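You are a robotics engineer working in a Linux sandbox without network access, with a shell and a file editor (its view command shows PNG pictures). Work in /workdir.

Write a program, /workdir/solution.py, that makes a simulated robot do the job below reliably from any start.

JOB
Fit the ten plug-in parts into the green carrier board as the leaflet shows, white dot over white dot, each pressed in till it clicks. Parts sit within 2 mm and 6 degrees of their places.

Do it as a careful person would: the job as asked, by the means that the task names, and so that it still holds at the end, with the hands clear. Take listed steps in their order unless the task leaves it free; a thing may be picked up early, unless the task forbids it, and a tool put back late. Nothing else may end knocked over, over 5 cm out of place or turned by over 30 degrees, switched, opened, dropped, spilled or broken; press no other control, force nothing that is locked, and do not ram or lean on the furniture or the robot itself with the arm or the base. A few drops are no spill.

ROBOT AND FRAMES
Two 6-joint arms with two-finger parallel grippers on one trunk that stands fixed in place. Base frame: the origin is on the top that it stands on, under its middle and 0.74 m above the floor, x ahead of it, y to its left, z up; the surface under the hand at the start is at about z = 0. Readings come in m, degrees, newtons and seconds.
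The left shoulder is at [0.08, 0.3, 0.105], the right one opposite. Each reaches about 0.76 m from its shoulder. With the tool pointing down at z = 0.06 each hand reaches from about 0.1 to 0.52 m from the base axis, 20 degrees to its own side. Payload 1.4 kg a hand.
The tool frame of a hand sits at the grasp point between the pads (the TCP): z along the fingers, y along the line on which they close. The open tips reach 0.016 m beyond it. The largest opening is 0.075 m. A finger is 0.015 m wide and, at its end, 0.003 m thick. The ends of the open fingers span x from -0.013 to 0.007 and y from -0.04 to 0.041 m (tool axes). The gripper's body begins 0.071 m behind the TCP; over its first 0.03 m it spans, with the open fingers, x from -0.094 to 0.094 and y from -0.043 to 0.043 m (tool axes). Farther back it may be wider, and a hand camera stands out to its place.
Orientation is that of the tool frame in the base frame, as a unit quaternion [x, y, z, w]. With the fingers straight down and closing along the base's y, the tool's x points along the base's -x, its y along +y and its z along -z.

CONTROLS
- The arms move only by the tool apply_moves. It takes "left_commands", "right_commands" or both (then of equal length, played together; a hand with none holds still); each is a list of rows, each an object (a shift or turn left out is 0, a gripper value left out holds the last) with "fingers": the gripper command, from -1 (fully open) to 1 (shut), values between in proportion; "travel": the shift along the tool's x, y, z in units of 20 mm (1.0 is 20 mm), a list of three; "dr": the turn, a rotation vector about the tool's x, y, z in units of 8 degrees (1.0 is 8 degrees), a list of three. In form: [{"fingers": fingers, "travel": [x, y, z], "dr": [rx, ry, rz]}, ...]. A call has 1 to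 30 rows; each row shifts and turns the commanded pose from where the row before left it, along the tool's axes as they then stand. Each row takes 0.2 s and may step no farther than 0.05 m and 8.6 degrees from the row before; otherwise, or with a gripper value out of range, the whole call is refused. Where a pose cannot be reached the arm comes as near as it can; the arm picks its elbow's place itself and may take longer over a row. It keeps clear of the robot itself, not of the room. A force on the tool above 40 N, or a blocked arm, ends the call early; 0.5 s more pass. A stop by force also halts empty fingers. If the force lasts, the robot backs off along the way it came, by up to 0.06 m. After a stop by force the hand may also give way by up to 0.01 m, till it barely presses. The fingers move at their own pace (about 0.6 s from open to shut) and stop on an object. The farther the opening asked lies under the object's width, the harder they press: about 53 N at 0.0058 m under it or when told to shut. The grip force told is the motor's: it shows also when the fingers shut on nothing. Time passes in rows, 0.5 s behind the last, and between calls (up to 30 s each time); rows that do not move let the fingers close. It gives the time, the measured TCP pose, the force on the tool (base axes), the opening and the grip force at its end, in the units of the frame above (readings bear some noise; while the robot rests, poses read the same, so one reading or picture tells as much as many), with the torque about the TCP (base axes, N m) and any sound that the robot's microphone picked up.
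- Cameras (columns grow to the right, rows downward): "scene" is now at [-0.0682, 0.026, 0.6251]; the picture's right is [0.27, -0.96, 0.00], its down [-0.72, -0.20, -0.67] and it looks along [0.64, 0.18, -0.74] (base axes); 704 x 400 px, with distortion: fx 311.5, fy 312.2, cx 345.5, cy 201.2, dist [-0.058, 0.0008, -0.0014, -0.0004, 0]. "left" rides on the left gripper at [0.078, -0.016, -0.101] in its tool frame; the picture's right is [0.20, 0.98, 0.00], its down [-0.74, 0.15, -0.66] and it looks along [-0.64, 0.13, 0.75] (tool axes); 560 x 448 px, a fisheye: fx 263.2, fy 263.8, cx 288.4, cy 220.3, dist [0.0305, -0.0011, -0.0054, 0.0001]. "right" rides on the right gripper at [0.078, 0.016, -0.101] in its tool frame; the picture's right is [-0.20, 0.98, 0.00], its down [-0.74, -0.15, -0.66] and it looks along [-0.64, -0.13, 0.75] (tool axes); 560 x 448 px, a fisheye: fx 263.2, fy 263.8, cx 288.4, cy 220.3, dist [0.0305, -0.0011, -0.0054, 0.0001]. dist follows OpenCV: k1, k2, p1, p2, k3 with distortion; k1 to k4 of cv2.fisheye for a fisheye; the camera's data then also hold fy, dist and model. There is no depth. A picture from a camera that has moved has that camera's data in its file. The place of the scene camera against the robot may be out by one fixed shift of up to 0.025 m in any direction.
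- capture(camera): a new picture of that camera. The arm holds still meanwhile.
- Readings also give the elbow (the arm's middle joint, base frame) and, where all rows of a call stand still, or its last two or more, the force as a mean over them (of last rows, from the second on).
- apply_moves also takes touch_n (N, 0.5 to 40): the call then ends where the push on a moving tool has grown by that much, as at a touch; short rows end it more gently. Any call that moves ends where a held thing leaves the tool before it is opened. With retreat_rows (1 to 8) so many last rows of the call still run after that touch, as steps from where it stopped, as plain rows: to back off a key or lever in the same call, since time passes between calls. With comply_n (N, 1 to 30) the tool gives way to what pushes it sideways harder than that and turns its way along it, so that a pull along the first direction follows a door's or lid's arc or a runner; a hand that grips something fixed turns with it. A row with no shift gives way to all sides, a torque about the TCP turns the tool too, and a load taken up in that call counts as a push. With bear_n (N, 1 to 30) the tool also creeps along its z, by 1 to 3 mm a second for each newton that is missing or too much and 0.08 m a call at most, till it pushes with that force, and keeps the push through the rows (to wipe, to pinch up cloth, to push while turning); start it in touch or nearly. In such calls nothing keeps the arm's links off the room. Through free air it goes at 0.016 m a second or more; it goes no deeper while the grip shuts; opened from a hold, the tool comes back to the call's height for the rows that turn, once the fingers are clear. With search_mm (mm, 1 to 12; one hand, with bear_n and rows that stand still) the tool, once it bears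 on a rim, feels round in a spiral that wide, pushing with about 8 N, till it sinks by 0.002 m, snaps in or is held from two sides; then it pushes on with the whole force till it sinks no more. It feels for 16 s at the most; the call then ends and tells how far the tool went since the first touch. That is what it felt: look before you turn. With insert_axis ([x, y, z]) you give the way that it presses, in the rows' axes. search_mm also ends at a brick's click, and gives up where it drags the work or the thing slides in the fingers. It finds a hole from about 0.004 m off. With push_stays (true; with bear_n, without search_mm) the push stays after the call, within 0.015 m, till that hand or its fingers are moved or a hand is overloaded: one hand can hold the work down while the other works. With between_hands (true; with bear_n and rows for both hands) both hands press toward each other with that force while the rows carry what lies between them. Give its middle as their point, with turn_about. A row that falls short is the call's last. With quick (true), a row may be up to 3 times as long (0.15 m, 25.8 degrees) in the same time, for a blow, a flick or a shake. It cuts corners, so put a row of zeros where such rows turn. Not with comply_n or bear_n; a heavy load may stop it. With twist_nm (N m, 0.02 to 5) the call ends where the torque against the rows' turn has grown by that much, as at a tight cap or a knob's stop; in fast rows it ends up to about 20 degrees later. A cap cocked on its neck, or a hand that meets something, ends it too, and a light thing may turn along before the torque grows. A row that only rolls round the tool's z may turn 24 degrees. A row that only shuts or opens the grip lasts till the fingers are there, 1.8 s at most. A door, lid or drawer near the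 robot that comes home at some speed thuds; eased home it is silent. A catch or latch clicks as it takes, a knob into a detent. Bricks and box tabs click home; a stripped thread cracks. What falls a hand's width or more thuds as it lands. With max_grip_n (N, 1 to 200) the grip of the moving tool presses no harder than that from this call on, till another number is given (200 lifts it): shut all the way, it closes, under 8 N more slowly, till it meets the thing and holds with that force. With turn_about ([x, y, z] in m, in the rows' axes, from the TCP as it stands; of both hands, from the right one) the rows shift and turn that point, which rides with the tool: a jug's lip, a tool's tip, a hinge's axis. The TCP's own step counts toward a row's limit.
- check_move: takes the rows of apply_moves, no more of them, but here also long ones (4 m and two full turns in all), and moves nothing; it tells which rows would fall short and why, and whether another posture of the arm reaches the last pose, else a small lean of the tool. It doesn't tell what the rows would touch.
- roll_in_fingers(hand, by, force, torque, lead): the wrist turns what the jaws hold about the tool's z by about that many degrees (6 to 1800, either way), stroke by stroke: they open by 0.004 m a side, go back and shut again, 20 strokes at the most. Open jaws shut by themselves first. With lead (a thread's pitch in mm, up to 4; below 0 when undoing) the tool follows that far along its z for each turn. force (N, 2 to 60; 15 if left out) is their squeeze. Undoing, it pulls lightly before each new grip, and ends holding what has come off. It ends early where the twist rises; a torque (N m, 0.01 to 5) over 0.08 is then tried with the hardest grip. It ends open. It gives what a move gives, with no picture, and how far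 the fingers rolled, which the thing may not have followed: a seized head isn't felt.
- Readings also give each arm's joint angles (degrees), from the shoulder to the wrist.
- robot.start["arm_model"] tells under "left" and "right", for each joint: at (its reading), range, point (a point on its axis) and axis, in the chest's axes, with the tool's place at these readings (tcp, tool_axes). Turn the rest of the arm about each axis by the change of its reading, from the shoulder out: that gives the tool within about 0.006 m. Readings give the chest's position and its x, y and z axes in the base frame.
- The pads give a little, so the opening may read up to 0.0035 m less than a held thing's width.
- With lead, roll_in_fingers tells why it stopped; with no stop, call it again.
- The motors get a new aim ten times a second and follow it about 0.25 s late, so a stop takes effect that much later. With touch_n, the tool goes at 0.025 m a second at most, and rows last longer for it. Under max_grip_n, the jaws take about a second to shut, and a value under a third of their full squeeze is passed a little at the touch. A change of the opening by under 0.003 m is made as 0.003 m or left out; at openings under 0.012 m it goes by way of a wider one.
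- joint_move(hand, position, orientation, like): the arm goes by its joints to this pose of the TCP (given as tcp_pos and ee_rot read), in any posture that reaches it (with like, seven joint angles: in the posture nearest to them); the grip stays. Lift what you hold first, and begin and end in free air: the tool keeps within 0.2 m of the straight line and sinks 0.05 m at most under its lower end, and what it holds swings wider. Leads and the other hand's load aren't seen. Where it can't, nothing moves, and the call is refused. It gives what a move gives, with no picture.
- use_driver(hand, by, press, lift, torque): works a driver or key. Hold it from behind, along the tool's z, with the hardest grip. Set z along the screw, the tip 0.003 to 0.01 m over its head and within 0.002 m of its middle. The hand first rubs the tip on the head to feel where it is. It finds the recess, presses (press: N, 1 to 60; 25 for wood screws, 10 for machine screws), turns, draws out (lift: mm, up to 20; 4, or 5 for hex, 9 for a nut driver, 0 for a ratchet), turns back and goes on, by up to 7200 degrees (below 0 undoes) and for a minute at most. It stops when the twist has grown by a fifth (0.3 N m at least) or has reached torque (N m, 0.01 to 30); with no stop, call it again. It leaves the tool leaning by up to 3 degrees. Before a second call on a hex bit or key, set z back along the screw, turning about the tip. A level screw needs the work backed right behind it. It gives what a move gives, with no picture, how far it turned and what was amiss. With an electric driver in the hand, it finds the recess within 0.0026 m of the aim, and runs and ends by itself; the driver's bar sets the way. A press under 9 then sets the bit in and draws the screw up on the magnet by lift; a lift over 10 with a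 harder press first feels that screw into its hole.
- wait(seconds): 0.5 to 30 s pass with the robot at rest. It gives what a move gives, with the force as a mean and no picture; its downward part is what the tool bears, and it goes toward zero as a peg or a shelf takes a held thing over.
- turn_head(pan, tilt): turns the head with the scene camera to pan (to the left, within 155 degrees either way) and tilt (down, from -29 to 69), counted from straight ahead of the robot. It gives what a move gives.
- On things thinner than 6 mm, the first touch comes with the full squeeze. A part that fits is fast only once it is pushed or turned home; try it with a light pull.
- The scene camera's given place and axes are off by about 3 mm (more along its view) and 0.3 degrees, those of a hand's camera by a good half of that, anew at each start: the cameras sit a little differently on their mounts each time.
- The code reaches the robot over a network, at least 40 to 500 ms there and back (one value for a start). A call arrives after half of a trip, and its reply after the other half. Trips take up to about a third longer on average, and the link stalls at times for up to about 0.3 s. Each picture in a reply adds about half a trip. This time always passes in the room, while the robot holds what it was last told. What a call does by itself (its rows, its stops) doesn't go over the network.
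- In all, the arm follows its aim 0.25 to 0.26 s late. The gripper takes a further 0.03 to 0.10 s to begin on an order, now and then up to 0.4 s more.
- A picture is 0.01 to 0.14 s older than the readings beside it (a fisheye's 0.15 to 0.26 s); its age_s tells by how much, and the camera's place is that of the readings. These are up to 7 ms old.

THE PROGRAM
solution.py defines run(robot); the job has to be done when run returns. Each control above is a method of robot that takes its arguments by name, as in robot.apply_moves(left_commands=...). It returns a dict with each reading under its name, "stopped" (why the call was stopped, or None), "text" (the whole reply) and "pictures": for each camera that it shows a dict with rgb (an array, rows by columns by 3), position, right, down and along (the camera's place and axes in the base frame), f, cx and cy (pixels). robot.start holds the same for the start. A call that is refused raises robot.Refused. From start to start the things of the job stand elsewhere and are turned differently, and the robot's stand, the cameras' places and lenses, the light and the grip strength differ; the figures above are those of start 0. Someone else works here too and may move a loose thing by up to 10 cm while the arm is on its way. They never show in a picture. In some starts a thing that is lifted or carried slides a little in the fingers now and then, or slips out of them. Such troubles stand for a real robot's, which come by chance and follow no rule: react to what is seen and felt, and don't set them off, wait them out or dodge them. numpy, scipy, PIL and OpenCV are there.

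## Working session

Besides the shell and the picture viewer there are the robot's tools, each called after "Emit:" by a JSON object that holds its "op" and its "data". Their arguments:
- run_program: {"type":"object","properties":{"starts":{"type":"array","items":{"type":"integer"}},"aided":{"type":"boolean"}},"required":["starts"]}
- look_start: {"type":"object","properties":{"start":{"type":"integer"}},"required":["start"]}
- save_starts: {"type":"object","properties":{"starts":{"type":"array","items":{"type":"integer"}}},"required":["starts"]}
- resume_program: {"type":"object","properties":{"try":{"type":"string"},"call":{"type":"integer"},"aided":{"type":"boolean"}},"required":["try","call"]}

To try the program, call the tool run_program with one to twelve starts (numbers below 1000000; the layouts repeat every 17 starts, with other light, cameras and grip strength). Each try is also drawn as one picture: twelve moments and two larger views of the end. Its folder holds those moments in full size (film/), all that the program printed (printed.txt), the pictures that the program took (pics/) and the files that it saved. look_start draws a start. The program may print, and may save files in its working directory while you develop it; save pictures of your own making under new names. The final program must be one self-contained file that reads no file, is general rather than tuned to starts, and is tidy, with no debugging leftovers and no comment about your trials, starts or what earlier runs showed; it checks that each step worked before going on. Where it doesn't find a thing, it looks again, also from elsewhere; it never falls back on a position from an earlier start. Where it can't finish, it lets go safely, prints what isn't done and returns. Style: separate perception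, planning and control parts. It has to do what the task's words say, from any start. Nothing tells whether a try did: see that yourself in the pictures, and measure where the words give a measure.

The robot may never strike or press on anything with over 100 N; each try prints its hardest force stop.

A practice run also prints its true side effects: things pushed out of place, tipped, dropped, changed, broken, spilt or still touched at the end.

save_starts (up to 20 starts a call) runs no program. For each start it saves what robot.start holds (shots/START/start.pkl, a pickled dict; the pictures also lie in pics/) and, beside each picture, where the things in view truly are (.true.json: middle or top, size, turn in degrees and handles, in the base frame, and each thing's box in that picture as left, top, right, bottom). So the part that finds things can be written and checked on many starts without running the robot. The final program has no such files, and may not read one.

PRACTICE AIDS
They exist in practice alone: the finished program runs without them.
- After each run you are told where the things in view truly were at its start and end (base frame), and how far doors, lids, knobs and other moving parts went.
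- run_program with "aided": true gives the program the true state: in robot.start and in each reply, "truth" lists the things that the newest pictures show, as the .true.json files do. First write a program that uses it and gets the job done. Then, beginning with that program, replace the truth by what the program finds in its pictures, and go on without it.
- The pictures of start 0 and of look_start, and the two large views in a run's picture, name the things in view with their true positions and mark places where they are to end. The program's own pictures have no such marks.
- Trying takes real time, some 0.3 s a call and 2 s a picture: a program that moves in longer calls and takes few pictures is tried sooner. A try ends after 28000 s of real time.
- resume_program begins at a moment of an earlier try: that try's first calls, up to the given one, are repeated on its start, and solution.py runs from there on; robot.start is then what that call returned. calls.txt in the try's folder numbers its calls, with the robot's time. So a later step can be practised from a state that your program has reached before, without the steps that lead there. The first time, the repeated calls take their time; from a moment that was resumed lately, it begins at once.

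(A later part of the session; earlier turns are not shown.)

```bash
cd /workdir && cat src/e_z_plans.py && cat src/f_control.py
```

```text
# =============================================================================
# PLANNING: holds, regrasps and routes
# =============================================================================

Hold = namedtuple("Hold", "tool width plugs cost")   # the tool's pose in the part's frame; fit to plug it in?
Step = namedtuple("Step", "hand number hold variant grasp target final")

APPROACH = 0.032                  # the straight way down to a part, a socket or the table
FINGER_ROOM = 0.008               # by how much the jaws open beyond a part's width, at the least
PITCH_RANGE = rad([-35.5, 48.5])  # beyond it the gripper would come too near the table
TURNING_PITCH = rad(38.5)
HALF_TIP = 0.0066


def holds_along(closing, approach, tip, width, plugs, cost):
    """A hold with the camera on either side."""
    return [Hold(frame(np.array([np.cross(y, approach), y, approach]).T, tip - TIP * approach), width * MM, plugs, cost)
            for y in (closing, -closing)]


@lru_cache(None)
def holds_of(kind):
    """The ways to take a part: from above as it stands, and from its sides, to move it or to turn it over."""
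    model, axes, holds = part_model(kind), np.eye(3), []
    for angle, width, height, plugs in TOP_GRIPS[kind]:
        closing = spin(Z, rad(angle))[:3, X]
        for lean in rad([0, -18, 18]):
            tip = UP * (height * MM + HALF_TIP * abs(np.sin(lean)))
            approach = np.sin(lean) * np.cross(closing, UP) - np.cos(lean) * UP
            holds += holds_along(closing, approach, tip, width, plugs and not lean, 2 * abs(lean) + 0.3 * (not plugs))
    for axis, width, middle in SIDE_GRIPS[kind]:
        faces = [sign * axes[other] for other in range(3) if other != axis for sign in (1, -1)]
        for up, lean in itertools.product(faces, [0, -rad(18), rad(18), -TURNING_PITCH, TURNING_PITCH]):
            if up[Z] > 0 and abs(lean) < TURNING_PITCH:
                continue
            approach = np.sin(lean) * np.cross(axes[axis], up) - np.cos(lean) * up
            tip = np.multiply(middle, MM) + 0.004 * approach
            for face in (face for face in faces if -face @ approach > 0.5):
                floor = min(face @ model.low, face @ model.high) + HALF_TIP * norm(np.cross(face, approach))
                tip += face * max(0, floor + 0.002 - face @ tip)
            holds += holds_along(axes[axis], approach, tip, width, False, 3.5 * lean ** 2)
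    return holds


def eased(tool):
    """Tool poses with their pitch brought into its range, about the fingertips."""
    pitch = pitch_of(tool)
    return tool @ spin(Y, pitch - np.clip(pitch, *PITCH_RANGE), (0, 0, TIP)) @ shift(0, 0, -TIP)


def shortfall(value, wanted):
    return np.maximum(1 - value / wanted, 0)


def canted(tool, width, side):
    """A tool pose that leans sideways as far as a part of this width allows."""
    angle = np.arcsin(min(0.005 / width, 0.22))
    lowest = carry(tool, (0, 0, TIP))[Z] - HALF_TIP * abs(tool[Z, X])
    rise = (width / 2 + FINGER_ROOM) * np.sin(angle) - (lowest - 0.001) * (lowest < 0.006)
    return raised(tool @ spin(X, side * angle, (0, 0, TIP)) @ shift(0, 0, -TIP), abs(side) * rise)


def usable(tools):
    """Which tool poses close about level and come from above."""
    return (np.abs(tools[:, Z, Y]) < 0.25) & (np.abs(pitch_of(tools) - PITCH_RANGE.mean()) < rad(55))


def hold_costs(room, hold, tools, spare=0.0):
    """How awkward each of some tool poses is; infinite where it can't be had with room to spare."""
    costs, able = np.full(len(tools), np.inf), np.flatnonzero(usable(tools))
    tools = eased(tools[able])
    joints, above = room.arm.joints_for(tools), room.arm.joints_for(raised(tools, APPROACH))
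    margin = np.minimum(limit_margin(joints), limit_margin(above) + rad(2))
    reached = margin > rad(2.5) + 12 * spare
    if reached.any():
        things, robot, table = room.clearance(joints[reached], hold.width + FINGER_ROOM)
        if not spare:
            robot = np.minimum(robot, room.clearance(above[reached], hold.width + FINGER_ROOM).robot + 0.003)
        reach = norm(place_of(tools[reached])[:, :2] - room.arm.foot[:2], axis=1)
        cost = (hold.cost + shortfall(margin[reached], rad(15)) + 3 * shortfall(things, 0.02) ** 2
                + 7 * shortfall(robot, 0.04) ** 2 + 10 * np.maximum(np.abs(reach - 0.3) - 0.1, 0))
        clear = (np.minimum(things, robot) > 0.002 + spare) & (table > -0.001)
        costs[able[reached]] = np.where(clear, cost, np.inf)
    return costs


def opening_for(room, step):
    """How wide the jaws open for a grasp: the more room they have, the wider."""
    for spare in (0.012, 0.006, 0):
        opening = min(step.hold.width + FINGER_ROOM + spare, FULL_OPENING)
        free = room.clearance(room.arm.joints_for(step.grasp)[None], opening)
        if free.things[0] > 0.004 and free.robot[0] > 0.02 and free.table[0] > -0.001:
            break
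    return opening


def free_spots(world, part):
    """Places on the table between the arms' feet that have room for a part."""
    grid = itertools.product(np.arange(0.12, 0.45, 0.04), np.arange(-0.32, 0.33, 0.04), [0.004])
    spots = np.array([(*part.middle[:2], 0.004)] + list(grid))
    free = distance_to_blocks(spots, world.blocks(part) + ROBOT_BLOCKS)
    spots = spots[free > norm(part.model.high[:2]) + 0.018]
    return spots[spread_out(spots, 24)]


def rests_of(faces, spots):
    return np.array([spin(Z, yaw, (*spot[:2], 0)) @ face for face in faces for spot in spots for yaw in rad(np.arange(0, 360, 30))])


def nearest_rest(world, room, part, hold, tool):
    """Where a hand best sets down a part that it holds, without turning it over."""
    pose = tool @ inv(hold.tool)
    rests = rests_of([on_table(part.model, pose)], free_spots(world, part))
    tools = rests @ hold.tool
    effort = norm(twist_between(tool, tools) * (2, 2, 2, 0.3, 0.3, 0.3), axis=1)
    return rests[(hold_costs(room, hold, tools, 0.008) + effort).argmin()]


class Journey:
    """The best way for a part into its socket: at once, or set down and taken anew on the way."""

    REGRASP_COST = 2.5

    def __init__(self, world, part, place, rooms):
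        self.world, self.part, self.rooms = world, part, rooms
        self.options = [(name, number, hold) for name in rooms for number, hold in enumerate(holds_of(part.kind))]
        self.seats = world.seat(place) @ spin(Z, np.linspace(0, 2 * np.pi, SYMMETRY[part.kind], endpoint=False))
        self.plugging = self._costs(self.seats)
        self.plugging[[not hold.plugs for _, _, hold in self.options]] = np.inf

    def _costs(self, poses, spare=0.0):
        return np.array([hold_costs(self.rooms[name], hold, poses @ hold.tool, spare) for name, _, hold in self.options])

    @cached_property
    def _detours(self):
        """For each option: the cost of going on by way of the table, and where to set the part down."""
        kind, spots = self.part.kind, free_spots(self.world, self.part)
        faces = [face for face in resting_faces(kind) if face[Z, Z] > 0.9 or self.part.pose[Z, Z] < -0.5
                 or face[Z, :3] @ self.part.pose[Z, :3] > 0.8]
        rests = rests_of(faces, spots)
        costs = self._costs(rests, spare=0.008) + 0.5 * norm(place_of(rests) - self.part.middle, axis=1)
        to_go = self.plugging.min(1)
        for _ in range(4):
            onward = costs + (costs + to_go[:, None]).min(0) + self.REGRASP_COST
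            to_go = np.minimum(to_go, onward.min(1))
        return onward.min(1), rests[onward.argmin(1)]

    def _taking(self, name, number, hold):
        """For taking the part where it is: the cost, the best of some variants, and the tool's pose.

        In a tight place the tool may lean sideways, go off the middle, and take a solid part with its very tips."""
        part, tool = self.part, self.part.pose @ hold.tool
        if not usable(tool[None])[0]:
            return np.inf, 0, tool
        outline, across = carry(part.pose, part.model.outline), unit(np.cross(tool[:3, Y], UP))
        depths = [0] + [0.3 * np.ptp(outline[:, Z])] * (part.kind in PLUGS and not hold.plugs)
        slide = across * min(np.ptp(outline @ across) / 4, 0.007) * (hold.width > 0.016 and part.kind != "buzzer")
        variants = list(itertools.product(depths, (0, -1, 1), (0, -1, 1)[:3 if slide.any() else 1]))
        tools = np.array([shift(*way * slide) @ canted(eased(tool) @ shift(0, 0, -depth), hold.width, side)
                          for depth, side, way in variants])
        costs = hold_costs(self.rooms[name], hold, tools) + 1.5 * ((name, number) in part.awkward_holds)
        costs += [np.inf if (name, number, index) in part.bad_grasps else 2 * (depth > 0) + 3 * abs(side) + 1.5 * abs(way)
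                  for index, (depth, side, way) in enumerate(variants)]
        return costs.min(), costs.argmin(), tools[costs.argmin()]

    def next_step(self, favour=None):
        """The hold to take now and where it leads, or None. A favoured step is kept if it is nearly as good."""
        taking, variants, grasps = zip(*(self._taking(*option) for option in self.options))
        taking = np.array(taking) - [0.3 * (favour is not None and favour[:2] == option[:2]) for option in self.options]
        direct = np.where(variants, np.inf, self.plugging.min(1))
        if (taking + direct).min() < self.REGRASP_COST + 1:
            detour, rests = np.full(len(direct), np.inf), None
        else:
            detour, rests = self._detours
        total = taking + np.minimum(direct, detour)
        best = total.argmin()
        self.cost = total[best]  # DEBUG
        if not np.isfinite(total[best]):
            return None
        final = direct[best] <= detour[best]
        target = self.seats[self.plugging[best].argmin()] if final else rests[best]
        return Step(*self.options[best], variants[best], grasps[best], target, final)


def spread_out(points, count):
    """The indices of some points that lie far apart, beginning with the first."""
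    chosen, distance = [], np.full(len(points), np.inf)
    for _ in range(min(count, len(points))):
        chosen.append(distance.argmax())
        distance = np.minimum(distance, norm(points - points[chosen[-1]], axis=1))
    return chosen


def lifted(arm, joints, height):
    """Joint angles with the tool at least so high; it leans outward where the wrist can't keep it as it is."""
    tool = arm.true_pose(joints)
    rise = max(height - tool[Z, 3], 0)
    higher = arm.joints_for(raised(tool, rise))
    if limit_margin(higher) < rad(-5):
        higher = joints - (0, rise / max(norm(place_of(tool)[:2] - arm.foot[:2]), 0.15), 0, 0, 0, 0)
    return within_limits(higher, min(rad(2), max(limit_margin(joints), 0)))


def lookout(arm, grasp):
    """Joint angles straight above a grasp, high enough for the camera to look down on the part."""
    hover = raised(grasp, APPROACH)
    joints = within_limits(arm.joints_for(hover), rad(0.5))
    lack = 0.11 - (hover @ arm.mount)[Z, 3]
    return lifted(arm, joints, hover[Z, 3] + lack) if lack > 0 else joints


def route(room, start, goal, opening, load=np.zeros((0, 3)), margin=0.016):
    """Joint angles that lead low and clear from one posture to another, or None."""
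    arm, best, best_slack = room.arm, None, 0.004 - margin
    base = max(arm.true_pose(np.array([start, goal]))[:, Z, 3])
    for rise, reach in itertools.product((0, 0.015, 0.035, 0.06), (None, 0.34, 0.26, 0.19)):
        height = min(base, 0.12) + rise
        ends = [lifted(arm, q, height) for q in (start, goal)]
        ways = [arm.posture(q[0], reach, height, q[5]) for q in (start, goal)] if reach else []
        stops = [start, ends[0], *ways, ends[1], goal]
        path = np.vstack([start] + [span(a, b, rad(4))[1:] for a, b in zip(stops, stops[1:]) if norm(a - b) > 1e-3])
        free = room.clearance(path, opening, load)
        free = np.minimum(np.minimum(free.things, free.robot), free.table - 0.012)
        way = np.r_[0, np.cumsum(norm(np.diff(place_of(arm.true_pose(path)), axis=0), axis=1))]
        wanted = np.minimum(np.minimum(free[0] + 0.25 * way, free[-1] + 0.25 * (way[-1] - way)) - 0.002, margin)
        slack = (free - wanted).min()
        if slack >= 0:
            return path[1:]
        if slack > best_slack and free[1:-1].min(initial=FAR) > 0.003:
            best, best_slack = path[1:], slack
    return best


def viewpoints(room, target, distance, margin):
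    """Joint angles at which a hand's camera has a point well in view from about some distance, the best first."""
    arm = room.arm
    ways = itertools.product(rad(np.arange(0, 360, 20)), rad([-35, -18, 0, 20, 38]), rad([8, 22]), (1, 1.25, 1.5, 1.8, 2.1))
    tools, costs = [], []
    for yaw, pitch, ahead, factor in ways:
        tool = tool_at(target, yaw, pitch)
        tools.append(tool @ shift(*(factor * distance * np.array([np.sin(ahead), 0, -np.cos(ahead)]) - place_of(arm.mount))))
        costs.append(factor + 0.5 * abs(pitch))
    joints, costs = arm.joints_for(np.array(tools)), np.array(costs)
    joints, costs = (values[limit_margin(joints) > rad(4)] for values in (joints, costs))
    if not len(joints):
        return joints, costs
    free = room.clearance(joints, FULL_OPENING)
    order = [i for i in costs.argsort() if min(free.things[i], free.robot[i], free.table[i] - 0.025) > margin]
    return joints[order], costs[order]


class SocketSearch:
    """Where to aim a plug next, going by the spots at which it has stayed on the socket's rim."""

    STEP, CAPTURE = 0.0002, 0.0008

    def __init__(self):
        self.grid = np.moveaxis(np.mgrid[-15:16, -15:16], 0, -1) * self.STEP
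        self.chance = (1 + (norm(self.grid, axis=-1) / self.CAPTURE) ** 2) ** -2
        self.aim, self.drifts = np.zeros(2), [np.zeros(2)]

    def missed(self, spot, drift):
        """Notes where the plug stood, and how far the arm had taken it off its aim."""
        self.chance *= 1 - 0.8 * np.exp(-(norm(self.grid - spot, axis=-1) / self.CAPTURE) ** 4)
        self.drifts.append(np.clip(drift, -0.002, 0.002))
        self.aim = self.grid.reshape(-1, 2)[blur(self.chance, 0.0006 / self.STEP).argmax()] - np.mean(self.drifts, 0)
# =============================================================================
# CONTROL: moving one arm
# =============================================================================

JOINT_LAG = rad([0.25, 0.7, 0.4, 0.6, 0.55, 0.45])   # how far friction keeps a moving joint behind its aim
JOINT_SAG = rad([0.03, 0, 0.2, 0, 0, 0])
SWING, SHOULDER, ELBOW, ROLL = 0, 1, 2, 5
ROW_SHIFT, ROW_TURN = 0.02, rad(8)                   # the units of a row
LONGEST_CALL = 30
TRUSTED_ROWS = 24                                    # over more rows than this, the commanded pose strays


class Setback(Exception):
    """A step hasn't worked out. The job goes on from what is seen afterwards."""


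def rows_through(poses):
    twists = twist_between(np.array(poses[:-1]), np.array(poses[1:]))
    return [{"travel": (twist[:3] / ROW_SHIFT).tolist(), "dr": (twist[3:] / ROW_TURN).tolist()} for twist in twists]


def steps_between(a, b, pace):
    distance, angle = gap_between(a, b)
    count = max(1, int(np.ceil(max(distance / pace, angle / rad(7.5)))))
    return [blend(a, b, i / count) for i in range(1, count + 1)]


class Hand:
    """Moves one arm. It keeps track of the commanded pose, since rows are steps from there."""

    def __init__(self, robot, name):
        self.robot, self.name, self.arm = robot, name, Arm(name)
        self.clicked = self.calibrated = self.blind = self.parked = False
        self.take(robot.start)
        self.aim, self.aim_known, self.rows_played = self.arm.read_pose(self.joints), False, 0

    def listen(self, reply):
        """Notes whether a plug has clicked home or has popped out again."""
        for sound in re.findall("snap|click|pop", " ".join(re.findall("heard:.*", reply["text"]))):
            self.clicked = sound != "pop"
        return reply

    def take(self, reply):
        """Takes in a reply's readings; the TCP's place refines the rounded joint angles."""
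        self.reply, self.opening = self.listen(reply), reply[f"{self.name}_width"]
        q = np.delete(rad(reply[f"{self.name}_joint angles"]), 2)
        place = place_of(self.arm.read_pose(q))
        slopes = (place_of(self.arm.read_pose(q + 1e-5 * np.eye(6))) - place).T / 1e-5
        self.joints = q + slopes.T @ np.linalg.solve(slopes @ slopes.T + 0.02 * np.eye(3), reply[f"{self.name}_tcp_pos"] - place)

    @property
    def pose(self):
        return self.arm.true_pose(self.joints)

    def view(self):
        data = self.listen(self.robot.capture(camera=self.name))["pictures"][self.name]
        view = hand_view(data, self.arm, self.joints, self.opening)
        keep(self, view)  # DEBUG
        return view

    def call(self, rows, **options):
        """Plays rows; it is a setback if they don't all run."""
        try:
            self.take(self.robot.apply_moves(**{f"{self.name}_commands": rows}, **options))
        except self.robot.Refused as refusal:
            self.aim_known = False
            raise Setback(refusal) from None
        self.parked, self.rows_played = False, self.rows_played + len(rows)
        trouble = self.reply["stopped"] or ("out of reach" in self.reply["text"] and "a pose is out of reach")
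        if trouble or "bear_n" in options:
            self.aim, self.aim_known = self.arm.read_pose(self.joints), False
        said(self, rows, options)  # DEBUG
        if trouble:
            raise Setback(trouble)

    def sync(self):
        """Sets the commanded pose to where the tool is. That ends a push, and the straying that many rows bring."""
        self.aim = self.arm.read_pose(within_limits(self.joints - JOINT_SAG, rad(0.5)))
        with suppress(self.robot.Refused):
            self.take(self.robot.joint_move(hand=self.name, position=place_of(self.aim).tolist(),
                                            orientation=Rotation.from_matrix(self.aim[:3, :3]).as_quat().tolist()))
            self.aim_known, self.rows_played = True, 0
        if not self.aim_known: note("   SYNC REFUSED")  # DEBUG
        said(self, [], {"sync": 1} if self.reply[self.name + "_gripper_force"] > 5 else {})  # DEBUG

    def _aims(self, path):
        """Commanded poses for a path of joint angles, each joint leading by what friction will take off."""
        aims, last = [self.aim], self.joints
        for q in path:
            moving = np.abs(q - last) > rad(0.12)
            lead = np.where(moving, np.sign(q - last), 0) * JOINT_LAG
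            aims += steps_between(aims[-1], self.arm.read_pose(within_limits(q + lead - JOINT_SAG, rad(0.1))), 0.035)
            last = np.where(moving, q, last)
        return aims + aims[-1:]

    def _play(self, aims, opening=None):
        for first in range(0, len(aims) - 1, LONGEST_CALL):
            rows = rows_through(aims[first:first + LONGEST_CALL + 1])
            if opening is not None:
                rows[0]["fingers"] = 1 - 2 * opening / FULL_OPENING
            self.aim = aims[first + len(rows)]
            self.call(rows)

    def follow(self, path, opening=None):
        self._play(self._aims(path), opening)
        went(self, path)  # DEBUG
        if self.rows_played > TRUSTED_ROWS and len(path) > 6:
            self.sync()

    def can_follow(self, path):
        """Asks the robot whether it would get all the way."""
        aims = self._aims(path)
        early = np.linspace(0, max(len(aims) - LONGEST_CALL // 2, 0), LONGEST_CALL // 2).round().astype(int)
        rows = rows_through([aims[i] for i in np.union1d(early, range(early[-1], len(aims)))])
        text = self.robot.check_move(**{f"{self.name}_commands": rows})["text"]
        if "fall short" in text: note("   check:", text[:300])  # DEBUG
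        return "fall short" not in text

    def line(self, start, goal):
        path = self.arm.joints_for(np.array(steps_between(start, goal, 0.012)))
        if np.isnan(path).any():
            raise Setback("a pose is out of reach")
        return path

    def glide(self, goal):
        """Takes the tool straight to a true pose."""
        self.follow(self.line(self.pose, goal))

    def settle(self, goal, tolerance, tries=4):
        """Glides to a pose, and again while friction keeps the tool off it. Tells how far off it is."""
        for _ in range(tries):
            self.glide(goal)
            distance, angle = gap_between(goal, self.pose)
            if distance < tolerance and angle < 12 * tolerance:
                break
        return distance

    # ---- the last millimetres: each joint is moved by itself, while friction holds the others still

    def _turn_joints(self, turns):
        aim = self.arm.read_pose(self.joints - JOINT_SAG + turns)
        self._play([self.aim, *steps_between(self.aim, aim, 0.004)])

    def _turns_to(self, goal, point):
        """The joints' turns that take a point of the tool to its place at a goal, and how fast each moves it."""
        now = carry(self.pose, point)
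        rates = (carry(self.arm.true_pose(self.joints + 1e-5 * np.eye(6)), [point])[:, 0] - now).T / 1e-5
        turns, roll = np.zeros(6), self.arm.side * twist_between(self.pose, goal)[5]
        turns[ROLL] = roll * (abs(roll) > rad(0.5))
        turns[:3] = np.linalg.solve(rates[:, :3], carry(goal, point) - now - rates @ turns)
        return turns, rates

    def poise(self, goal, point, height):
        """Brings a point of the tool to where the shoulder alone will lower it by some height onto its goal."""
        urge, last = np.zeros(6), np.zeros(6)
        for _ in range(8):
            turns, rates = self._turns_to(goal, point)
            turns[SHOULDER] += height / rates[Z, SHOULDER]
            sideways = norm(rates - np.outer(rates[:, SHOULDER] / rates[Z, SHOULDER], rates[Z]), axis=0)
            wrong = np.abs(turns) * sideways > 0.0004
            wrong[SHOULDER], wrong[ROLL] = abs(turns[SHOULDER] * rates[Z, SHOULDER]) > 0.6 * height, turns[ROLL] != 0
            poised(self, turns * sideways, turns[SHOULDER] * rates[Z, SHOULDER], wrong)  # DEBUG
            if not wrong.any():
                return
            way = np.sign(turns) * wrong
            urge, last = np.where(way == last, urge + 0.25, 0.55), way
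            self._turn_joints(wrong * turns + way * urge * JOINT_LAG)

    def lower(self, goal, point, beyond):
        """Turns the shoulder alone, as if to take a point of the tool some way beyond its goal."""
        turns, rates = self._turns_to(goal, point)
        self._turn_joints(np.eye(6)[SHOULDER] * (turns - beyond / rates[Z, SHOULDER] + JOINT_LAG))

    # ---- simple acts

    def rise(self, height):
        """Takes the tool up, leaning it outward if need be."""
        top = self.pose[Z, 3]
        self.follow([lifted(self.arm, self.joints, z) for z in span(top, top + height, 0.012)[1:]])

    def set_opening(self, opening):
        self.call([{"fingers": 1 - 2 * min(opening / FULL_OPENING, 1)}])

    def close(self):
        """Shuts the fingers, and gives them more time if they don't press yet."""
        for _ in range(2):
            self.set_opening(0)
            if self.reply[f"{self.name}_gripper_force"] > 15:
                break

    def bear(self, force, rows):
        """Pushes straight down with a force."""
        self.call([{}] * rows, bear_n=force, insert_axis=(-self.pose[Z, :3]).tolist())


class Grip:
    """A part in a hand, with its pose in the tool's frame."""

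    def __init__(self, hand, part, held):
        self.hand, self.part, self.held, self.width, self.imprint = hand, part, held, hand.opening, None

    @property
    def pose(self):
        return self.hand.pose @ self.held

    @property
    def holds(self):
        return self.hand.opening > self.width - 0.005

    def tool_for(self, pose):
        return pose @ inv(self.held)

    def _slide(self, plane):
        """Moves the part along the camera's line of sight, till it meets a plane that is given in the tool's frame."""
        self.held = along_sight(self.held, place_of(self.hand.arm.mount), plane)

    def check(self, view, others):
        """Makes sure that the part is between the fingers, and finds it anew unless it plainly hasn't moved."""
        if self.holds and self.imprint and self.imprint.matches(view):
            in_hand(self, None)  # DEBUG
            return
        fit = fit_held(view, self.part.model, self.hand.pose, self.held, others) if self.holds else NO_FIT
        in_hand(self, fit)  # DEBUG
        if fit.pose is None:
            raise Setback("the part isn't seen between the fingers")
        before, self.held = place_of(self.held), fit.pose
        if self.imprint:   # what slides does so along the fingers
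            self._slide(spin(Y, np.pi / 2, before))
        self.imprint = Imprint(view, self.part.model, self.pose)

    def rests_on(self, plane):
        """Corrects the part's distance from the camera, as it stands on a plane that is given in the tool's frame."""
        self._slide(plane)
        return place_of(inv(plane) @ self.held)
```

```bash
cd /workdir && cat src/0_head.py src/a_geometry.py src/a_kinematics.py src/b_things.py && cat dev/debug.py dev/x_drops.py
```

```text
"""Fits the ten plug-in parts into the green carrier board."""

import itertools
import re
from collections import namedtuple
from contextlib import suppress
from functools import cached_property, lru_cache, partial

import cv2
import numpy as np
from scipy import sparse
from scipy.optimize import least_squares
from scipy.spatial import ConvexHull
from scipy.spatial.transform import Rotation
# =============================================================================
# GEOMETRY
# =============================================================================

rad, deg, inv, norm = np.radians, np.degrees, np.linalg.inv, np.linalg.norm
MM = 0.001
X, Y, Z = range(3)
UP = np.array([0.0, 0.0, 1.0])


def frame(rotation=np.eye(3), at=(0, 0, 0)):
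    pose = np.eye(4)
    pose[:3, :3], pose[:3, 3] = rotation, at
    return pose


def shift(x, y, z):
    return frame(at=(x, y, z))


def spin(axis, angle, at=(0, 0, 0)):
    """A frame turned about one of the axes; many frames for many angles."""
    pose = np.zeros(np.shape(angle) + (4, 4))
    i, j = (axis + 1) % 3, (axis + 2) % 3
    pose[..., axis, axis] = pose[..., 3, 3] = 1
    pose[..., i, i] = pose[..., j, j] = np.cos(angle)
    pose[..., j, i], pose[..., i, j], pose[..., :3, 3] = np.sin(angle), -np.sin(angle), at
    return pose


def place_of(pose):
    return pose[..., :3, 3]


def carry(pose, points):
    """Points taken from a frame into its parent; one set of them for each of many frames."""
    offset = place_of(pose) if pose.ndim == 2 else place_of(pose)[..., None, :]
    return np.asarray(points, float) @ np.swapaxes(pose[..., :3, :3], -1, -2) + offset


def nudge(pose, twist):
    """The pose after a shift and a turn in its own axes."""
    return pose @ frame(cv2.Rodrigues(np.asarray(twist[3:], float))[0], twist[:3])


def twist_between(a, b):
    step = inv(a) @ b
    return np.concatenate([place_of(step), Rotation.from_matrix(step[..., :3, :3]).as_rotvec()], -1)


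def blend(a, b, share):
    return nudge(a, twist_between(a, b) * share)


def gap_between(a, b):
    """The distance and the angle between two poses."""
    twist = twist_between(a, b)
    return norm(twist[:3]), norm(twist[3:])


def raised(pose, height):
    return shift(0, 0, height) @ pose


def along_sight(pose, eye, plane):
    """A pose moved along the line from an eye, till its origin lies in a frame's x-y plane."""
    sight = place_of(pose) - eye
    return shift(*sight * -place_of(inv(plane) @ pose)[Z] / (plane[:3, Z] @ sight)) @ pose


def heading(pose):
    return np.arctan2(pose[1, 0], pose[0, 0])


def unit(vector):
    return np.asarray(vector, float) / norm(vector)


def span(a, b, spacing):
    return np.linspace(a, b, 2 + int(norm(np.subtract(a, b)) / spacing))
# =============================================================================
# MODELS: the arms
# =============================================================================

SIDES = {"left": -1, "right": 1}
JOINT_LIMITS = rad([[-148, 173], [-88, 118], [2, 175], [-88, 88], [2, 178], [-118, 118]])
UPPER_ARM, FOREARM, ELBOW_BEND = 0.264, np.hypot(0.06, 0.245), np.arctan2(0.06, 0.245)
WRIST_TO_TCP = np.array([0.044, 0.0, 0.1663])
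TIP = 0.0163              # how far the fingertips reach beyond the TCP
FULL_OPENING = 0.075
WRIST_SAG = rad([0, 0, 0, 0.77, 0, 0])   # how far the wrist gives under a hand that is held out level


def tool_at(at, yaw, pitch=0.0):
    """Fingers down, the camera on the side away from yaw; a pitch above 0 lowers the camera."""
    return spin(Z, yaw, at) @ spin(Y, np.pi - pitch)


def pitch_of(tool):
    return np.arctan2(-tool[..., Z, X], -tool[..., Z, Z])


class Arm:
    """One arm's kinematics. 'Read' poses are those that the robot reckons, 'true' ones are calibrated."""

    def __init__(self, name):
        self.name, self.side = name, SIDES[name]
        self.foot = np.array([0.06, -0.3 * self.side, 0.105])
        right = unit([-self.side * 0.203, 0.979, 0])
        along = unit(np.cross(right, np.cross([-0.643, -self.side * 0.133, 0.754], right)))
        self.mount = frame(np.array([right, np.cross(along, right), along]).T, (0.078, self.side * 0.016, -0.101))
        self.base_error, self.joint_errors, self.tool_error = np.eye(4), np.zeros(6), np.eye(4)

    def links(self, joints):
        """The frames of the shoulder, the elbow, the two wrist joints and the tool."""
        q = np.moveaxis(joints, -1, 0)
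        shoulder = spin(Z, self.side * q[0], self.foot) @ spin(Y, q[1], (0.02, 0, 0))
        elbow = shoulder @ spin(Y, q[2], (0, 0, UPPER_ARM))
        wrist = elbow @ spin(Y, q[3], (-0.06, 0, 0.245))
        roll = wrist @ spin(X, self.side * (q[4] - np.pi / 2), (0, 0, 0.074)) @ spin(Z, self.side * q[5])
        return shoulder, elbow, wrist, roll, roll @ shift(*WRIST_TO_TCP)

    def read_pose(self, joints):
        return self.links(joints)[-1]

    def _misreading(self, joints):
        return self.joint_errors + WRIST_SAG * np.sin(joints[..., 1:4].sum(-1, keepdims=True))

    def true_links(self, joints):
        *links, tool = self.links(joints + self._misreading(joints))
        return [self.base_error @ link for link in (*links, tool @ self.tool_error)]

    def true_pose(self, joints):
        return self.true_links(joints)[-1]

    def read_joints(self, pose):
        """The joint angles for a read pose, whatever their limits; NaN where it is too far."""
        x, y, z = np.moveaxis(place_of(pose) - pose[..., :3, :3] @ WRIST_TO_TCP - self.foot, -1, 0)
        yaw = np.arctan2(y, x)
        turn = spin(Z, -yaw) @ pose
        pitch = np.arctan2(turn[..., X, Z], turn[..., Z, Z]) % (2 * np.pi)
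        out, up = np.hypot(x, y) - 0.02 - 0.074 * np.sin(pitch), z - 0.074 * np.cos(pitch)
        cosine = (out ** 2 + up ** 2 - UPPER_ARM ** 2 - FOREARM ** 2) / (2 * UPPER_ARM * FOREARM)
        bend = np.arccos(np.where(np.abs(cosine) < 0.97, cosine, np.nan))
        shoulder = np.arctan2(out, up) - np.arctan2(FOREARM * np.sin(bend), UPPER_ARM + FOREARM * cosine)
        return np.stack([self.side * yaw, shoulder, bend + ELBOW_BEND, pitch - shoulder - bend - ELBOW_BEND,
                         np.pi / 2 - self.side * np.arcsin(np.clip(turn[..., Y, Z], -1, 1)),
                         self.side * np.arctan2(turn[..., Y, X], turn[..., Y, Y])], -1)

    def joints_for(self, pose):
        """The joint readings at which the tool truly has this pose."""
        joints = self.read_joints(inv(self.base_error) @ pose @ inv(self.tool_error))
        return joints - self._misreading(joints - self.joint_errors)

    def posture(self, swing, reach, height, roll=0.0):
        """Joint angles with the fingers about down, at some reach from the arm's foot."""
        joints = self.read_joints(tool_at((self.foot[X] + reach, self.foot[Y], height), 0))
        return within_limits(joints + (swing, 0, 0, 0, 0, roll))


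def limit_margin(joints):
    return np.nan_to_num(np.minimum(joints - JOINT_LIMITS[:, 0], JOINT_LIMITS[:, 1] - joints).min(-1), nan=-1.0)


def within_limits(joints, margin=rad(2)):
    return np.clip(joints, JOINT_LIMITS[:, 0] + margin, JOINT_LIMITS[:, 1] - margin)
# Colours of a material's upward and sideways faces, as multiples of the table's colour.
MATERIALS = {
    "green": ((0.22, 0.62, 0.42), (0.15, 0.40, 0.28)),
    "grey": ((0.62, 0.70, 0.95), (0.40, 0.45, 0.60)),
    "white": ((1.20, 1.33, 1.65), (0.75, 0.82, 0.98)),
    "print": ((0.75, 1.00, 1.10), (0.75, 1.00, 1.10)),
    "lining": ((0.50, 0.55, 0.65), (0.50, 0.55, 0.65)),
    "dark": ((0.15, 0.17, 0.20), (0.13, 0.14, 0.16)),
    "black": ((0.25, 0.28, 0.36), (0.15, 0.17, 0.21)),
    "red": ((0.92, 0.25, 0.30), (0.60, 0.15, 0.18)),
    "blue": ((0.32, 0.62, 1.35), (0.12, 0.25, 0.65)),
    "navy": ((0.18, 0.40, 1.10), (0.10, 0.22, 0.60)),
    "purple": ((0.65, 0.32, 1.10), (0.40, 0.18, 0.70)),
    "yellow": ((1.15, 1.05, 0.20), (0.75, 0.65, 0.10)),
    "orange": ((1.25, 0.72, 0.25), (0.85, 0.45, 0.14)),
    "teal": ((0.25, 0.95, 1.00), (0.12, 0.55, 0.55)),
    "metal": ((0.90, 1.00, 1.25), (0.65, 0.70, 0.82)),
    "can on black": ((0.90, 1.00, 1.25), (0.22, 0.25, 0.30)),
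    "can on yellow": ((0.90, 1.00, 1.25), (0.85, 0.75, 0.15)),
    "copper": ((0.70, 0.35, 0.18), (0.55, 0.26, 0.12)),
    "finger": ((0.27, 0.30, 0.38), (0.27, 0.30, 0.38)),
}

BOARD_HEIGHT = 0.018      # top of the green board over the table
SOCKET_HEIGHT = 5.7
SOCKET_WALL = 2.2

# Plug-in modules: length and width. Each has a long header at -x, a short one and the dot at +x.
MODULES = {"driver": (28, 24), "regulator": (34, 22), "processor": (56, 26), "sensor": (22, 18), "radio": (38, 20)}

# The board's places in the order of the leaflet: part, middle, field colour, label width.
# The board's x runs to the right along its rows, its y from the buzzer's row to the drivers'.
Place = namedtuple("Place", "kind at colour label")
PLACES = [Place(*place) for place in (
    ("driver", (-71.8, 44.8), "red", 24), ("driver", (-25.8, 44.8), "red", 24), ("driver", (20.1, 44.8), "red", 24),
    ("regulator", (69.0, 44.8), "blue", 31),
    ("processor", (-57.9, -1.0), "black", 32),
    ("sensor", (8.15, -1.0), "purple", 20.5),
    ("radio", (64.1, -1.0), "yellow", 16),
    ("relay", (-58.0, -44.95), "orange", 17), ("fuse", (0.1, -44.95), "teal", 13), ("buzzer", (58.1, -44.95), "black", 21))]


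def seat_on_board(place):
    return shift(*np.multiply(PLACES[place].at, MM), 0)


@lru_cache(None)
def board_model():
    model = Model()
    model.sockets = [[] for _ in PLACES]
    model.add("plate", "grey", (0, 0), (237, 170.5), (-BOARD_HEIGHT / MM, -11))
    model.add("board", "green", (0, 0), (203.7, 141), (-1.6, 0))

    def socket(name, at, size, floor):
        model.add(name, "white", at, np.add(size, SOCKET_WALL * (1 + np.ndim(size))), (0, SOCKET_HEIGHT))
        model.hollow(name, "lining", floor, at, size, 0.3)
        model.sockets[name[0]].append(model.solids[-1])

    for index, (kind, (x, y), colour, label) in enumerate(PLACES):
        if kind in MODULES:
            length, width = MODULES[kind]
            field, end = (length + 8.8, width + 8.8), length / 2 - 2.5
            socket((index, "long"), (x - end, y), (5.3, width + 0.25), "dark")
            socket((index, "short"), (x + end, y + 3), (5.3, width - 5.75), "dark")
            model.add((index, "dot"), "white", (x + end, y - width / 2 + 1.27), 2.43, (0, 0.1))
        else:
            field, size = {"relay": ((29, 23), (20.2, 14.2)), "fuse": ((29, 18), (20.2, 9.2)),
                           "buzzer": ((27, 27), 9.3)}[kind]
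            socket((index, "socket"), (x, y), size, colour)
        model.add("outline", "white", (x, y), np.add(field, 1), (0, 0.03))
        model.add(index, colour, (x, y), field, (0, 0.06))
        model.add("label", "print", (x, y - field[1] / 2 - 3.4), (label, 3.7), (0, 0.03))
    return model.done()


# ---- The parts. Each has its origin under the middle of its plug, and the board's axes once it is seated.

HEADER_HEIGHT, PCB_TOP = 8.5, 10.1
PLUGS = {"relay": (24, 18, 25), "fuse": (22, 10, 20), "buzzer": (18, 18, 17)}
PCB_COLOURS = {"driver": "red", "regulator": "navy", "processor": "black", "sensor": "purple", "radio": "yellow"}

# What stands on each module: material, middle, size or radius, height over the PCB.
COMPONENTS = {
    "driver": [("metal", (0, 0.1), (15.2, 15), 2.1)] + [("metal", (3.45 * i, 0.1), (1.4, 15), 10.8) for i in range(-2, 3)],
    "regulator": [("black", (-4.7, 0.5), (11.2, 11.2), 6.5), ("metal", (5.9, 4.8), 3.7, 9.8),
                  ("metal", (5.9, -4.7), 3.7, 9.8)],
    "processor": [("can on black", (-2.9, -0.1), (22.1, 18.1), 3.9), ("metal", (15.6, -9.6), (8, 6), 3),
                  ("black", (15.2, 3.5), (7.5, 7), 2)],
    "sensor": [("white", (0, 0), (9.8, 13.7), 7.8)],
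    "radio": [("can on yellow", (-5.05, 0), (13.8, 13.8), 3.25), ("copper", (7.8, 0.3), 2.9, 9)],
}


@lru_cache(None)
def part_model(kind):
    model = Model()
    if kind == "buzzer":
        return model.add("body", "black", (0, 0), 8.95, (0, 17)).add("hole", "metal", (0, 0), 1.4, (17, 17.1)).done()
    if kind in PLUGS:
        length, width, height = PLUGS[kind]
        plug, body, size = ("black", "orange", (19.7, 13.8)) if kind == "relay" else ("teal", "teal", (19.8, 8.6))
        model.add("plug", plug, (0, 0), size, (0, 7)).add("body", body, (0, 0), (length, width), (7, height))
        if kind == "fuse":
            model.add("print", "print", (0, 0), (14.5, 4.6), (height, height + 0.1))
        return model.done()
    length, width = MODULES[kind]
    model.add("long", "black", (2.5 - length / 2, 0), (5, width - 0.4), (0, HEADER_HEIGHT))
    model.add("short", "black", (length / 2 - 2.5, 3), (5, width - 6.4), (0, HEADER_HEIGHT))
    model.add("pcb", PCB_COLOURS[kind], (0, 0), (length, width), (HEADER_HEIGHT, PCB_TOP))
    model.add("dot", "white", (length / 2 - 3, 3 - width / 2), 2.5, (PCB_TOP, PCB_TOP + 0.15))
    for index, (material, at, size, height) in enumerate(COMPONENTS[kind]):
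        model.add(index if kind != "driver" else index > 0, material, at, size, (PCB_TOP, PCB_TOP + height))
    if kind == "sensor":
        top = PCB_TOP + COMPONENTS[kind][0][3]
        model.add("arrow", "dark", (0, -1.95), (2, 6), (top, top + 0.1))
        model.add_hull("arrow", "dark", [(x, y, z) for x, y in ((-3.3, 0.35), (3.3, 0.35), (0, 5.35)) for z in (top, top + 0.1)])
    return model.done()


# How many ways round a part fits its socket.
SYMMETRY = {**dict.fromkeys(MODULES, 1), "relay": 2, "fuse": 2, "buzzer": 12}

# Grips from above: the direction of closing, width, height of the fingertips, whether they leave the socket free.
TOP_GRIPS = {
    "driver": [(0, 15.2, 14, True), (90, 15, 14, True)],
    "sensor": [(0, 9.8, 13, True), (90, 13.7, 13, True)],
    "regulator": [(0, 34, 4, False), (90, 22, 5, True)],
    "processor": [(0, 56, 4, False), (90, 26, 5, True)],
    "radio": [(0, 38, 4, False), (90, 20, 5, True)],
    "relay": [(0, 24, 13, True), (90, 18, 13, True)],
    "fuse": [(0, 22, 11.5, True), (90, 10, 11.5, True)],
    "buzzer": [(angle, 17.5, 11, True) for angle in range(0, 180, 30)],
}

# Grips for a part that lies: the axis of closing, width, where the pads go.
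SIDE_GRIPS = {
    **{kind: [(X, length, (0, 1, 6.5)), (Y, width, (0, 0, 8))] for kind, (length, width) in MODULES.items()},
    "relay": [(X, 24, (0, 0, 15)), (Y, 18, (0, 0, 15)), (Z, 25, (0, 0, 12.5))],
    "fuse": [(X, 22, (0, 0, 13)), (Y, 10, (0, 0, 13)), (Z, 20, (0, 0, 10))],
    "buzzer": [(X, 18, (0, 0, 8.5)), (Y, 18, (0, 0, 8.5)), (Z, 17, (0, 0, 8.5))],
}


@lru_cache(None)
def part_boxes(kind):
    """One or two boxes round a part: the lower and upper corners of each."""
    model = part_model(kind)
    tall = model.points[model.points[:, Z] > (PCB_TOP + 1) * MM]
    return [(model.low, (*model.high[:2], PCB_TOP * MM)), ((*tall.min(0)[:2], 0), tall.max(0))][kind in PLUGS:]


def on_table(model, pose):
    """A part that is turned like this, with its middle over the origin and its lowest point on the table."""
    return shift(*-carry(pose, model.middle)[:2], -carry(pose, model.points)[:, Z].min()) @ pose


@lru_cache(None)
def resting_faces(kind):
    """The poses of a part that stands, lies on a side, stands on an end or is upside down."""
    return [on_table(part_model(kind), turn) for turn in [np.eye(4), *spin(X, rad([90, -90])), *spin(Y, rad([90, -90])), spin(X, np.pi)]]


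@lru_cache(None)
def any_tilts(kind):
    """Poses of a part on the table with each of 26 directions upward."""
    ups = [unit(up) for up in itertools.product((0, 1, -1), repeat=3) if any(up)]
    turns = [spin(Y, -np.arccos(up[Z])) @ spin(Z, -np.arctan2(up[Y], up[X])) for up in ups]
    return [on_table(part_model(kind), turn) for turn in turns]


# ---- The gripper, in the tool's frame. A finger's sections: z, back, inner and outer front, inner and outer face.

FINGER_SECTIONS = [(15.7, -4.5, 5.0, 7.1, 0.17, 2.15), (-11.3, -31.9, 12.4, 6.3, 0.7, 7.6), (-50, -56, 20.5, 7, 4.6, 24)]
FINGER_ROOT = [(-26, -42, 14, 6, 3, 13), (-48, -60, 20, 11, 3, 27), (-75, -70, 22, 20, 2, 27)]


def add_fingers(model, sections, opening):
    rings = [[(back, inner, z), (back, outer, z), (front, inner, z), (corner, outer, z)]
             for z, back, front, corner, inner, outer in sections]
    for side in (-1, 1):
        for upper, lower in zip(rings, rings[1:]):
            model.add_hull(side, "finger", (np.array(upper + lower) + (0, opening / 2, 0)) * (1, side, 1))
    return model


@lru_cache(64)
def finger_model(opening):
    return add_fingers(Model(), FINGER_SECTIONS, opening).done()


@lru_cache(64)
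def gripper_bulk(opening):
    """A generous shape round the gripper behind its fingertips."""
    model = add_fingers(Model(), FINGER_ROOT, opening)
    return model.add("body", "finger", (-36, 0), (116, 100), (-200, -63)).done()

# ---------------- development only
import os, pickle, time as _time, traceback
np.set_printoptions(precision=3, suppress=True, linewidth=200)
_SC = np.r_[[1000] * 3, [57.296] * 3]
_NAMES = {'motor driver module':'driver','regulator module':'regulator','processor module':'processor','motion sensor module':'sensor','radio module':'radio','power relay':'relay','fuse cartridge':'fuse','round buzzer':'buzzer'}
class _D: most = 1100; n = 0; t = 0; log = []; truth = []; t0 = _time.time(); moves = []; wait = 0
class _Proxy:
    def __init__(s, r): s.r = r; s.start = r.start; s.Refused = r.Refused
    def __getattr__(s, name):
        def f(**kw):
            t = _time.time()
            if _D.n > _D.most: raise SystemError('too many calls')
            try: out = getattr(s.r, name)(**kw)
            finally: _D.n += 1; _D.wait += _time.time() - t
            _D.t = out.get('time', _D.t); _D.last = out
            if out.get('truth'): _D.truth = out['truth']
            return out
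        return f
def _f(x):
    if isinstance(x, list): return str(x)
    if isinstance(x, np.ndarray):
        if x.shape == (4, 4): return f"{(x[:3,3]*1000).round(1)} y{deg(heading(x)):.1f}"
        if x.shape == (6,) and np.abs(x).max() < 0.2: return str((x * _SC).round(1))
        if x.shape == (3,): return str((x * 1000).round(1))
        return str(x.round(2))
    if isinstance(x, (float, np.floating)): return f"{x:.2f}"
    return str(x)
_LOG = open('log.txt', 'w')
def note(*a): print(f"[{_D.n} {_D.t:.0f}s]", *map(_f, a), file=_LOG, flush=True)
def keep(hand, view):
    d = {k: v for k, v in _D.last['pictures'][hand.name].items() if k != 'rgb'}
    _D.log.append(dict(n=_D.n, h=hand.name, data=d, camera=view.camera, tool=hand.pose, joints=hand.joints.copy(), opening=hand.opening, mount=hand.arm.mount.copy(), truth=_D.truth, seated=set(_D.job.world.seated), wboard=_D.job.world.board, tag='view'))
def said(hand, rows, options):
    r = hand.reply
    extra = [l for l in r['text'].split('\n') if not l.startswith(('left_', 'right_', 'time', 'chest', 'head', 'left joints', 'right joints', 'truth', 'stops so far'))]
    if options or r['stopped'] or any(extra): note('   call', hand.name, len(rows), {k: v for k, v in options.items() if k != 'insert_axis'}, place_of(hand.pose), 'F', r[hand.name + '_wrist_force'], 'w', r[hand.name + '_width'] * 1000, ' | '.join(extra)[:400])
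def went(hand, path): _D.moves.append(dict(n=_D.n, h=hand.name, path=np.array(path), end=hand.joints.copy(), aim=hand.arm.read_joints(hand.aim), known=hand.aim_known))
def _true(kind, at):
    c = [t for t in _D.truth if _NAMES.get(t['name']) == kind]
    return min(c, key=lambda t: norm(np.subtract(t['centre'], at)), default=None)
def _vs(kind, pose):
    m = carry(pose, part_model(kind).middle); t = _true(kind, m)
    if t is None: return ''
    per = 360 / SYMMETRY[kind] if t['tilt'] < 45 else 360
    yaw = deg(heading(pose)) if pose[2, 2] > 0.7 else deg(np.arctan2(pose[0, 2], -pose[1, 2]))
    return f"| vs truth {((m - t['centre']) * 1000).round(0)} yaw {(yaw - t['yaw'] + per / 2) % per - per / 2:.0f} tilt {deg(np.arccos(np.clip(pose[2,2],-1,1))):.0f}/{t['tilt']}"
def listed(job, view):
    if not view.picture.fisheye: note('scene', [(p.kind[:4] + '?' * (p.certainty == 0), (p.middle[:2] * 1000).round().tolist()) for p in job.world.loose])
def identified(job, blob, best, exactly):
    if best.kind is None: return note('   blob unexplained', blob.middle)
    if exactly or blob.view.picture.fisheye:
        note('   seen' + ' exactly' * exactly, best.kind, best.score, best.pose, 'whole' * bool(blob.whole), [(s.kind[:3], round(float(s.score), 3), round(deg(heading(s.pose)))) for s in blob.results] if exactly else '', _vs(best.kind, best.pose))
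    if exactly: _D.log[-1].update(tag='look', kind=best.kind, pose=best.pose, score=best.score)
def planned(job, part, step):
    if step is None:
        _D.log.append(dict(n=_D.n, h='plan', board=job.world.board, leaflet=job.world.leaflet, seated=set(job.world.seated), loose=[(p.kind, p.pose, p.certainty, p is part, set(p.bad_grasps)) for p in job.world.loose], arms={n: (h.arm.joint_errors, h.arm.tool_error, h.arm.mount, h.arm.base_error) for n, h in job.hands.items()}))
        return note('   no plan')
    note('   plan', step.hand, f'{step.number}.{step.variant}', 'w', step.hold.width * 1000, 'pitch', round(deg(pitch_of(step.grasp))), 'cant', round(deg(step.grasp[2, 1])), 'final' if step.final else _f(step.target) + f' up {step.target[2,:3].round()}')
def grasped(job, hand, part, step, off): note('   grasped w', hand.opening * 1000, 'N', hand.reply[hand.name + '_gripper_force'], 'off', off)
def in_hand(grip, fit):
    hand, part = grip.hand, grip.part
    if fit is None:
        _D.held = f"same {grip.imprint.last}"
        if not any(f.name == 'look_at_socket' for f in traceback.extract_stack()): note('   in hand', _D.held, _vs(part.kind, grip.pose))
        return _D.log[-1].update(tag='held', kind=part.kind, pose=grip.pose, score=grip.imprint.last[0])
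    if grip.imprint: note('   MOVED?', getattr(grip.imprint, 'last', None), getattr(fit_held, 'all', None))
    if fit.pose is None:
        _D.log[-1].update(tag='lost', kind=part.kind, pose=grip.pose, score=0)
        return note('   in hand: none, w', hand.opening * 1000, _vs(part.kind, grip.pose))
    _D.held = f"p {fit.agreement:.2f} {(place_of(fit.pose) - place_of(grip.held)).round(4) * 1000}"
    if not any(f.name == 'look_at_socket' for f in traceback.extract_stack()): note('   in hand', _D.held, _vs(part.kind, hand.pose @ fit.pose))
    _D.log[-1].update(tag='held', kind=part.kind, pose=hand.pose @ fit.pose, score=fit.agreement)
def at_socket(job, grip, board, seat):
    note('   socket b', board.agreement, twist_between(job.world.board, board.pose)[:3], _D.held, 'OFF', (twist_between(seat, grip.pose) * _SC).round(1).tolist())
    _D.log[-1].update(tag='socket', board=board.pose, seat=seat)
def poised(hand, lateral, dz, wrong): _D.poise.append((lateral[[0, 2]] * 1000).round(1).tolist() + [round(dz * 1000)])
_D.poise = []
def landed(job, hand, seat, held, aimed):
    note('   LANDED aimed', aimed * 1000, 'by readings', twist_between(seat, hand.pose @ held), 'F', hand.reply[hand.name + '_wrist_force'], len(_D.poise), _D.poise[0], _D.poise[-1]); _D.poise = []
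def run(robot):
    _D.truth = robot.start.get('truth', [])
    _D.job = Job(_Proxy(robot))
    try: _D.job.run()
    except SystemError as e: print('CUT', e)
    finally:
        pickle.dump(dict(log=_D.log, moves=_D.moves), open('log.pkl', 'wb'))
        _LOG.close(); text = open('log.txt').read()
        print({k: text.count(k) for k in ('SETBACK', 'left the tool', ' miss ', '40 N', 'DROPPED', 'FAILED') if k in text})
        print('real', round(_time.time() - _D.t0), 'waiting', round(_D.wait), 'cpu', round(_time.process_time()), 'MB', __import__('resource').getrusage(0).ru_maxrss // 1024, 'calls', _D.n, 'sim', _D.t)
def _drops(self):
    seed = int(abs(self.robot.start['left_tcp_pos'][0]) * 1e4 + abs(self.robot.start['right_tcp_pos'][2]) * 1e4 * 7)
    rng = np.random.default_rng(seed)
    self.set_up()
    k = int(rng.choice([0, 3, 4, 5, 5, 6, 7]))
    for place in ORDER[:k]: self.fill(place)
    rest = list(rng.permutation(ORDER[k:])); thirds = list(rng.permutation([-0.07, 0, 0.07]))
    def views(point, ds, tag, kind):
        for d in ds:
            options = [(cost + norm(h.arm.foot - point) + rng.uniform(0, 0.3), name, j) for name, h in self.hands.items() if h.calibrated
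                       for j, cost in zip(*(b[:8] for b in viewpoints(self.room(h), point, d, 0.02)))]
            for _, name, j in sorted(options, key=lambda o: o[0]):
                try: self.travel(self.use(name), j, FULL_OPENING)
                except Setback: continue
                self.hands[name].view(); _D.log[-1].update(tag=tag, kind=kind, dist=d, aimed=point); break
    for i, place in enumerate(rest[:6]):
        try:
            part = self.find(PLACES[place].kind, place_of(self.world.seat(place)))
            step = self.hover_over(part, place); hand = self.hands[step.hand]
            grip = self.pick_up(hand, part, step); hand.rise(APPROACH)
            on_board = i < 3
            if on_board:
                at = carry(self.world.board, (thirds[i] + rng.uniform(-0.025, 0.025), rng.uniform(-0.08, 0.07), 0.045))
                tool = shift(*at - carry(grip.pose, part.model.middle)) @ hand.pose
                qs = hand.arm.joints_for(np.array([tool_at(place_of(tool), y, 0) for y in rng.uniform(-3.14, 3.14, 30)]))
                ok = np.flatnonzero(limit_margin(qs) > rad(3)); q = qs[ok[0]]
            else:
                qs = hand.arm.joints_for(np.array([tool_at((*place_of(hand.pose)[:2], 0.075), y, rad(rng.choice([-60, -45, 60, 70]))) for y in rng.uniform(-3.14, 3.14, 60)]))
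                qs = qs[limit_margin(qs) > rad(3)]; c = self.room(hand, part).clearance(qs, 0.04)
                q = qs[np.flatnonzero((c.things > 0.02) & (c.robot > 0.03) & (c.table > 0.02))[0]]
            path = self.way(hand, q, grip=grip)
            if len(path) > 3: hand.follow(path[:-2])
            hand.follow(path[-2:], min(hand.opening + 0.03, 0.075))
            hand.view(); _D.log[-1].update(tag='after', kind=part.kind)
            t = _true(part.kind, place_of(hand.pose)); note('DROPPED', part.kind, 'board' * on_board, t and (t['centre'], t['tilt']))
            self.world.loose.remove(part); hand.rise(0.04)
            at = np.array(t['centre']) if t else place_of(hand.pose) * (1, 1, 0)
            if on_board: views(place_of(self.world.board), [0.22], 'board', part.kind)
            views(at, [0.17, 0.13], 'near' if on_board else 'table', part.kind)
            ghost = Part().see('processor', shift(*at[:2], 0) if not on_board else shift(*at[:2], 0.03)); ghost.setbacks = 99; ghost.kind = 'ghost'
        except (Setback, IndexError, AttributeError) as e:
            note('FAILED', repr(e))
            for h in self.hands.values():
                if not h.parked: self.let_go(h)
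Job.run = _drops
```

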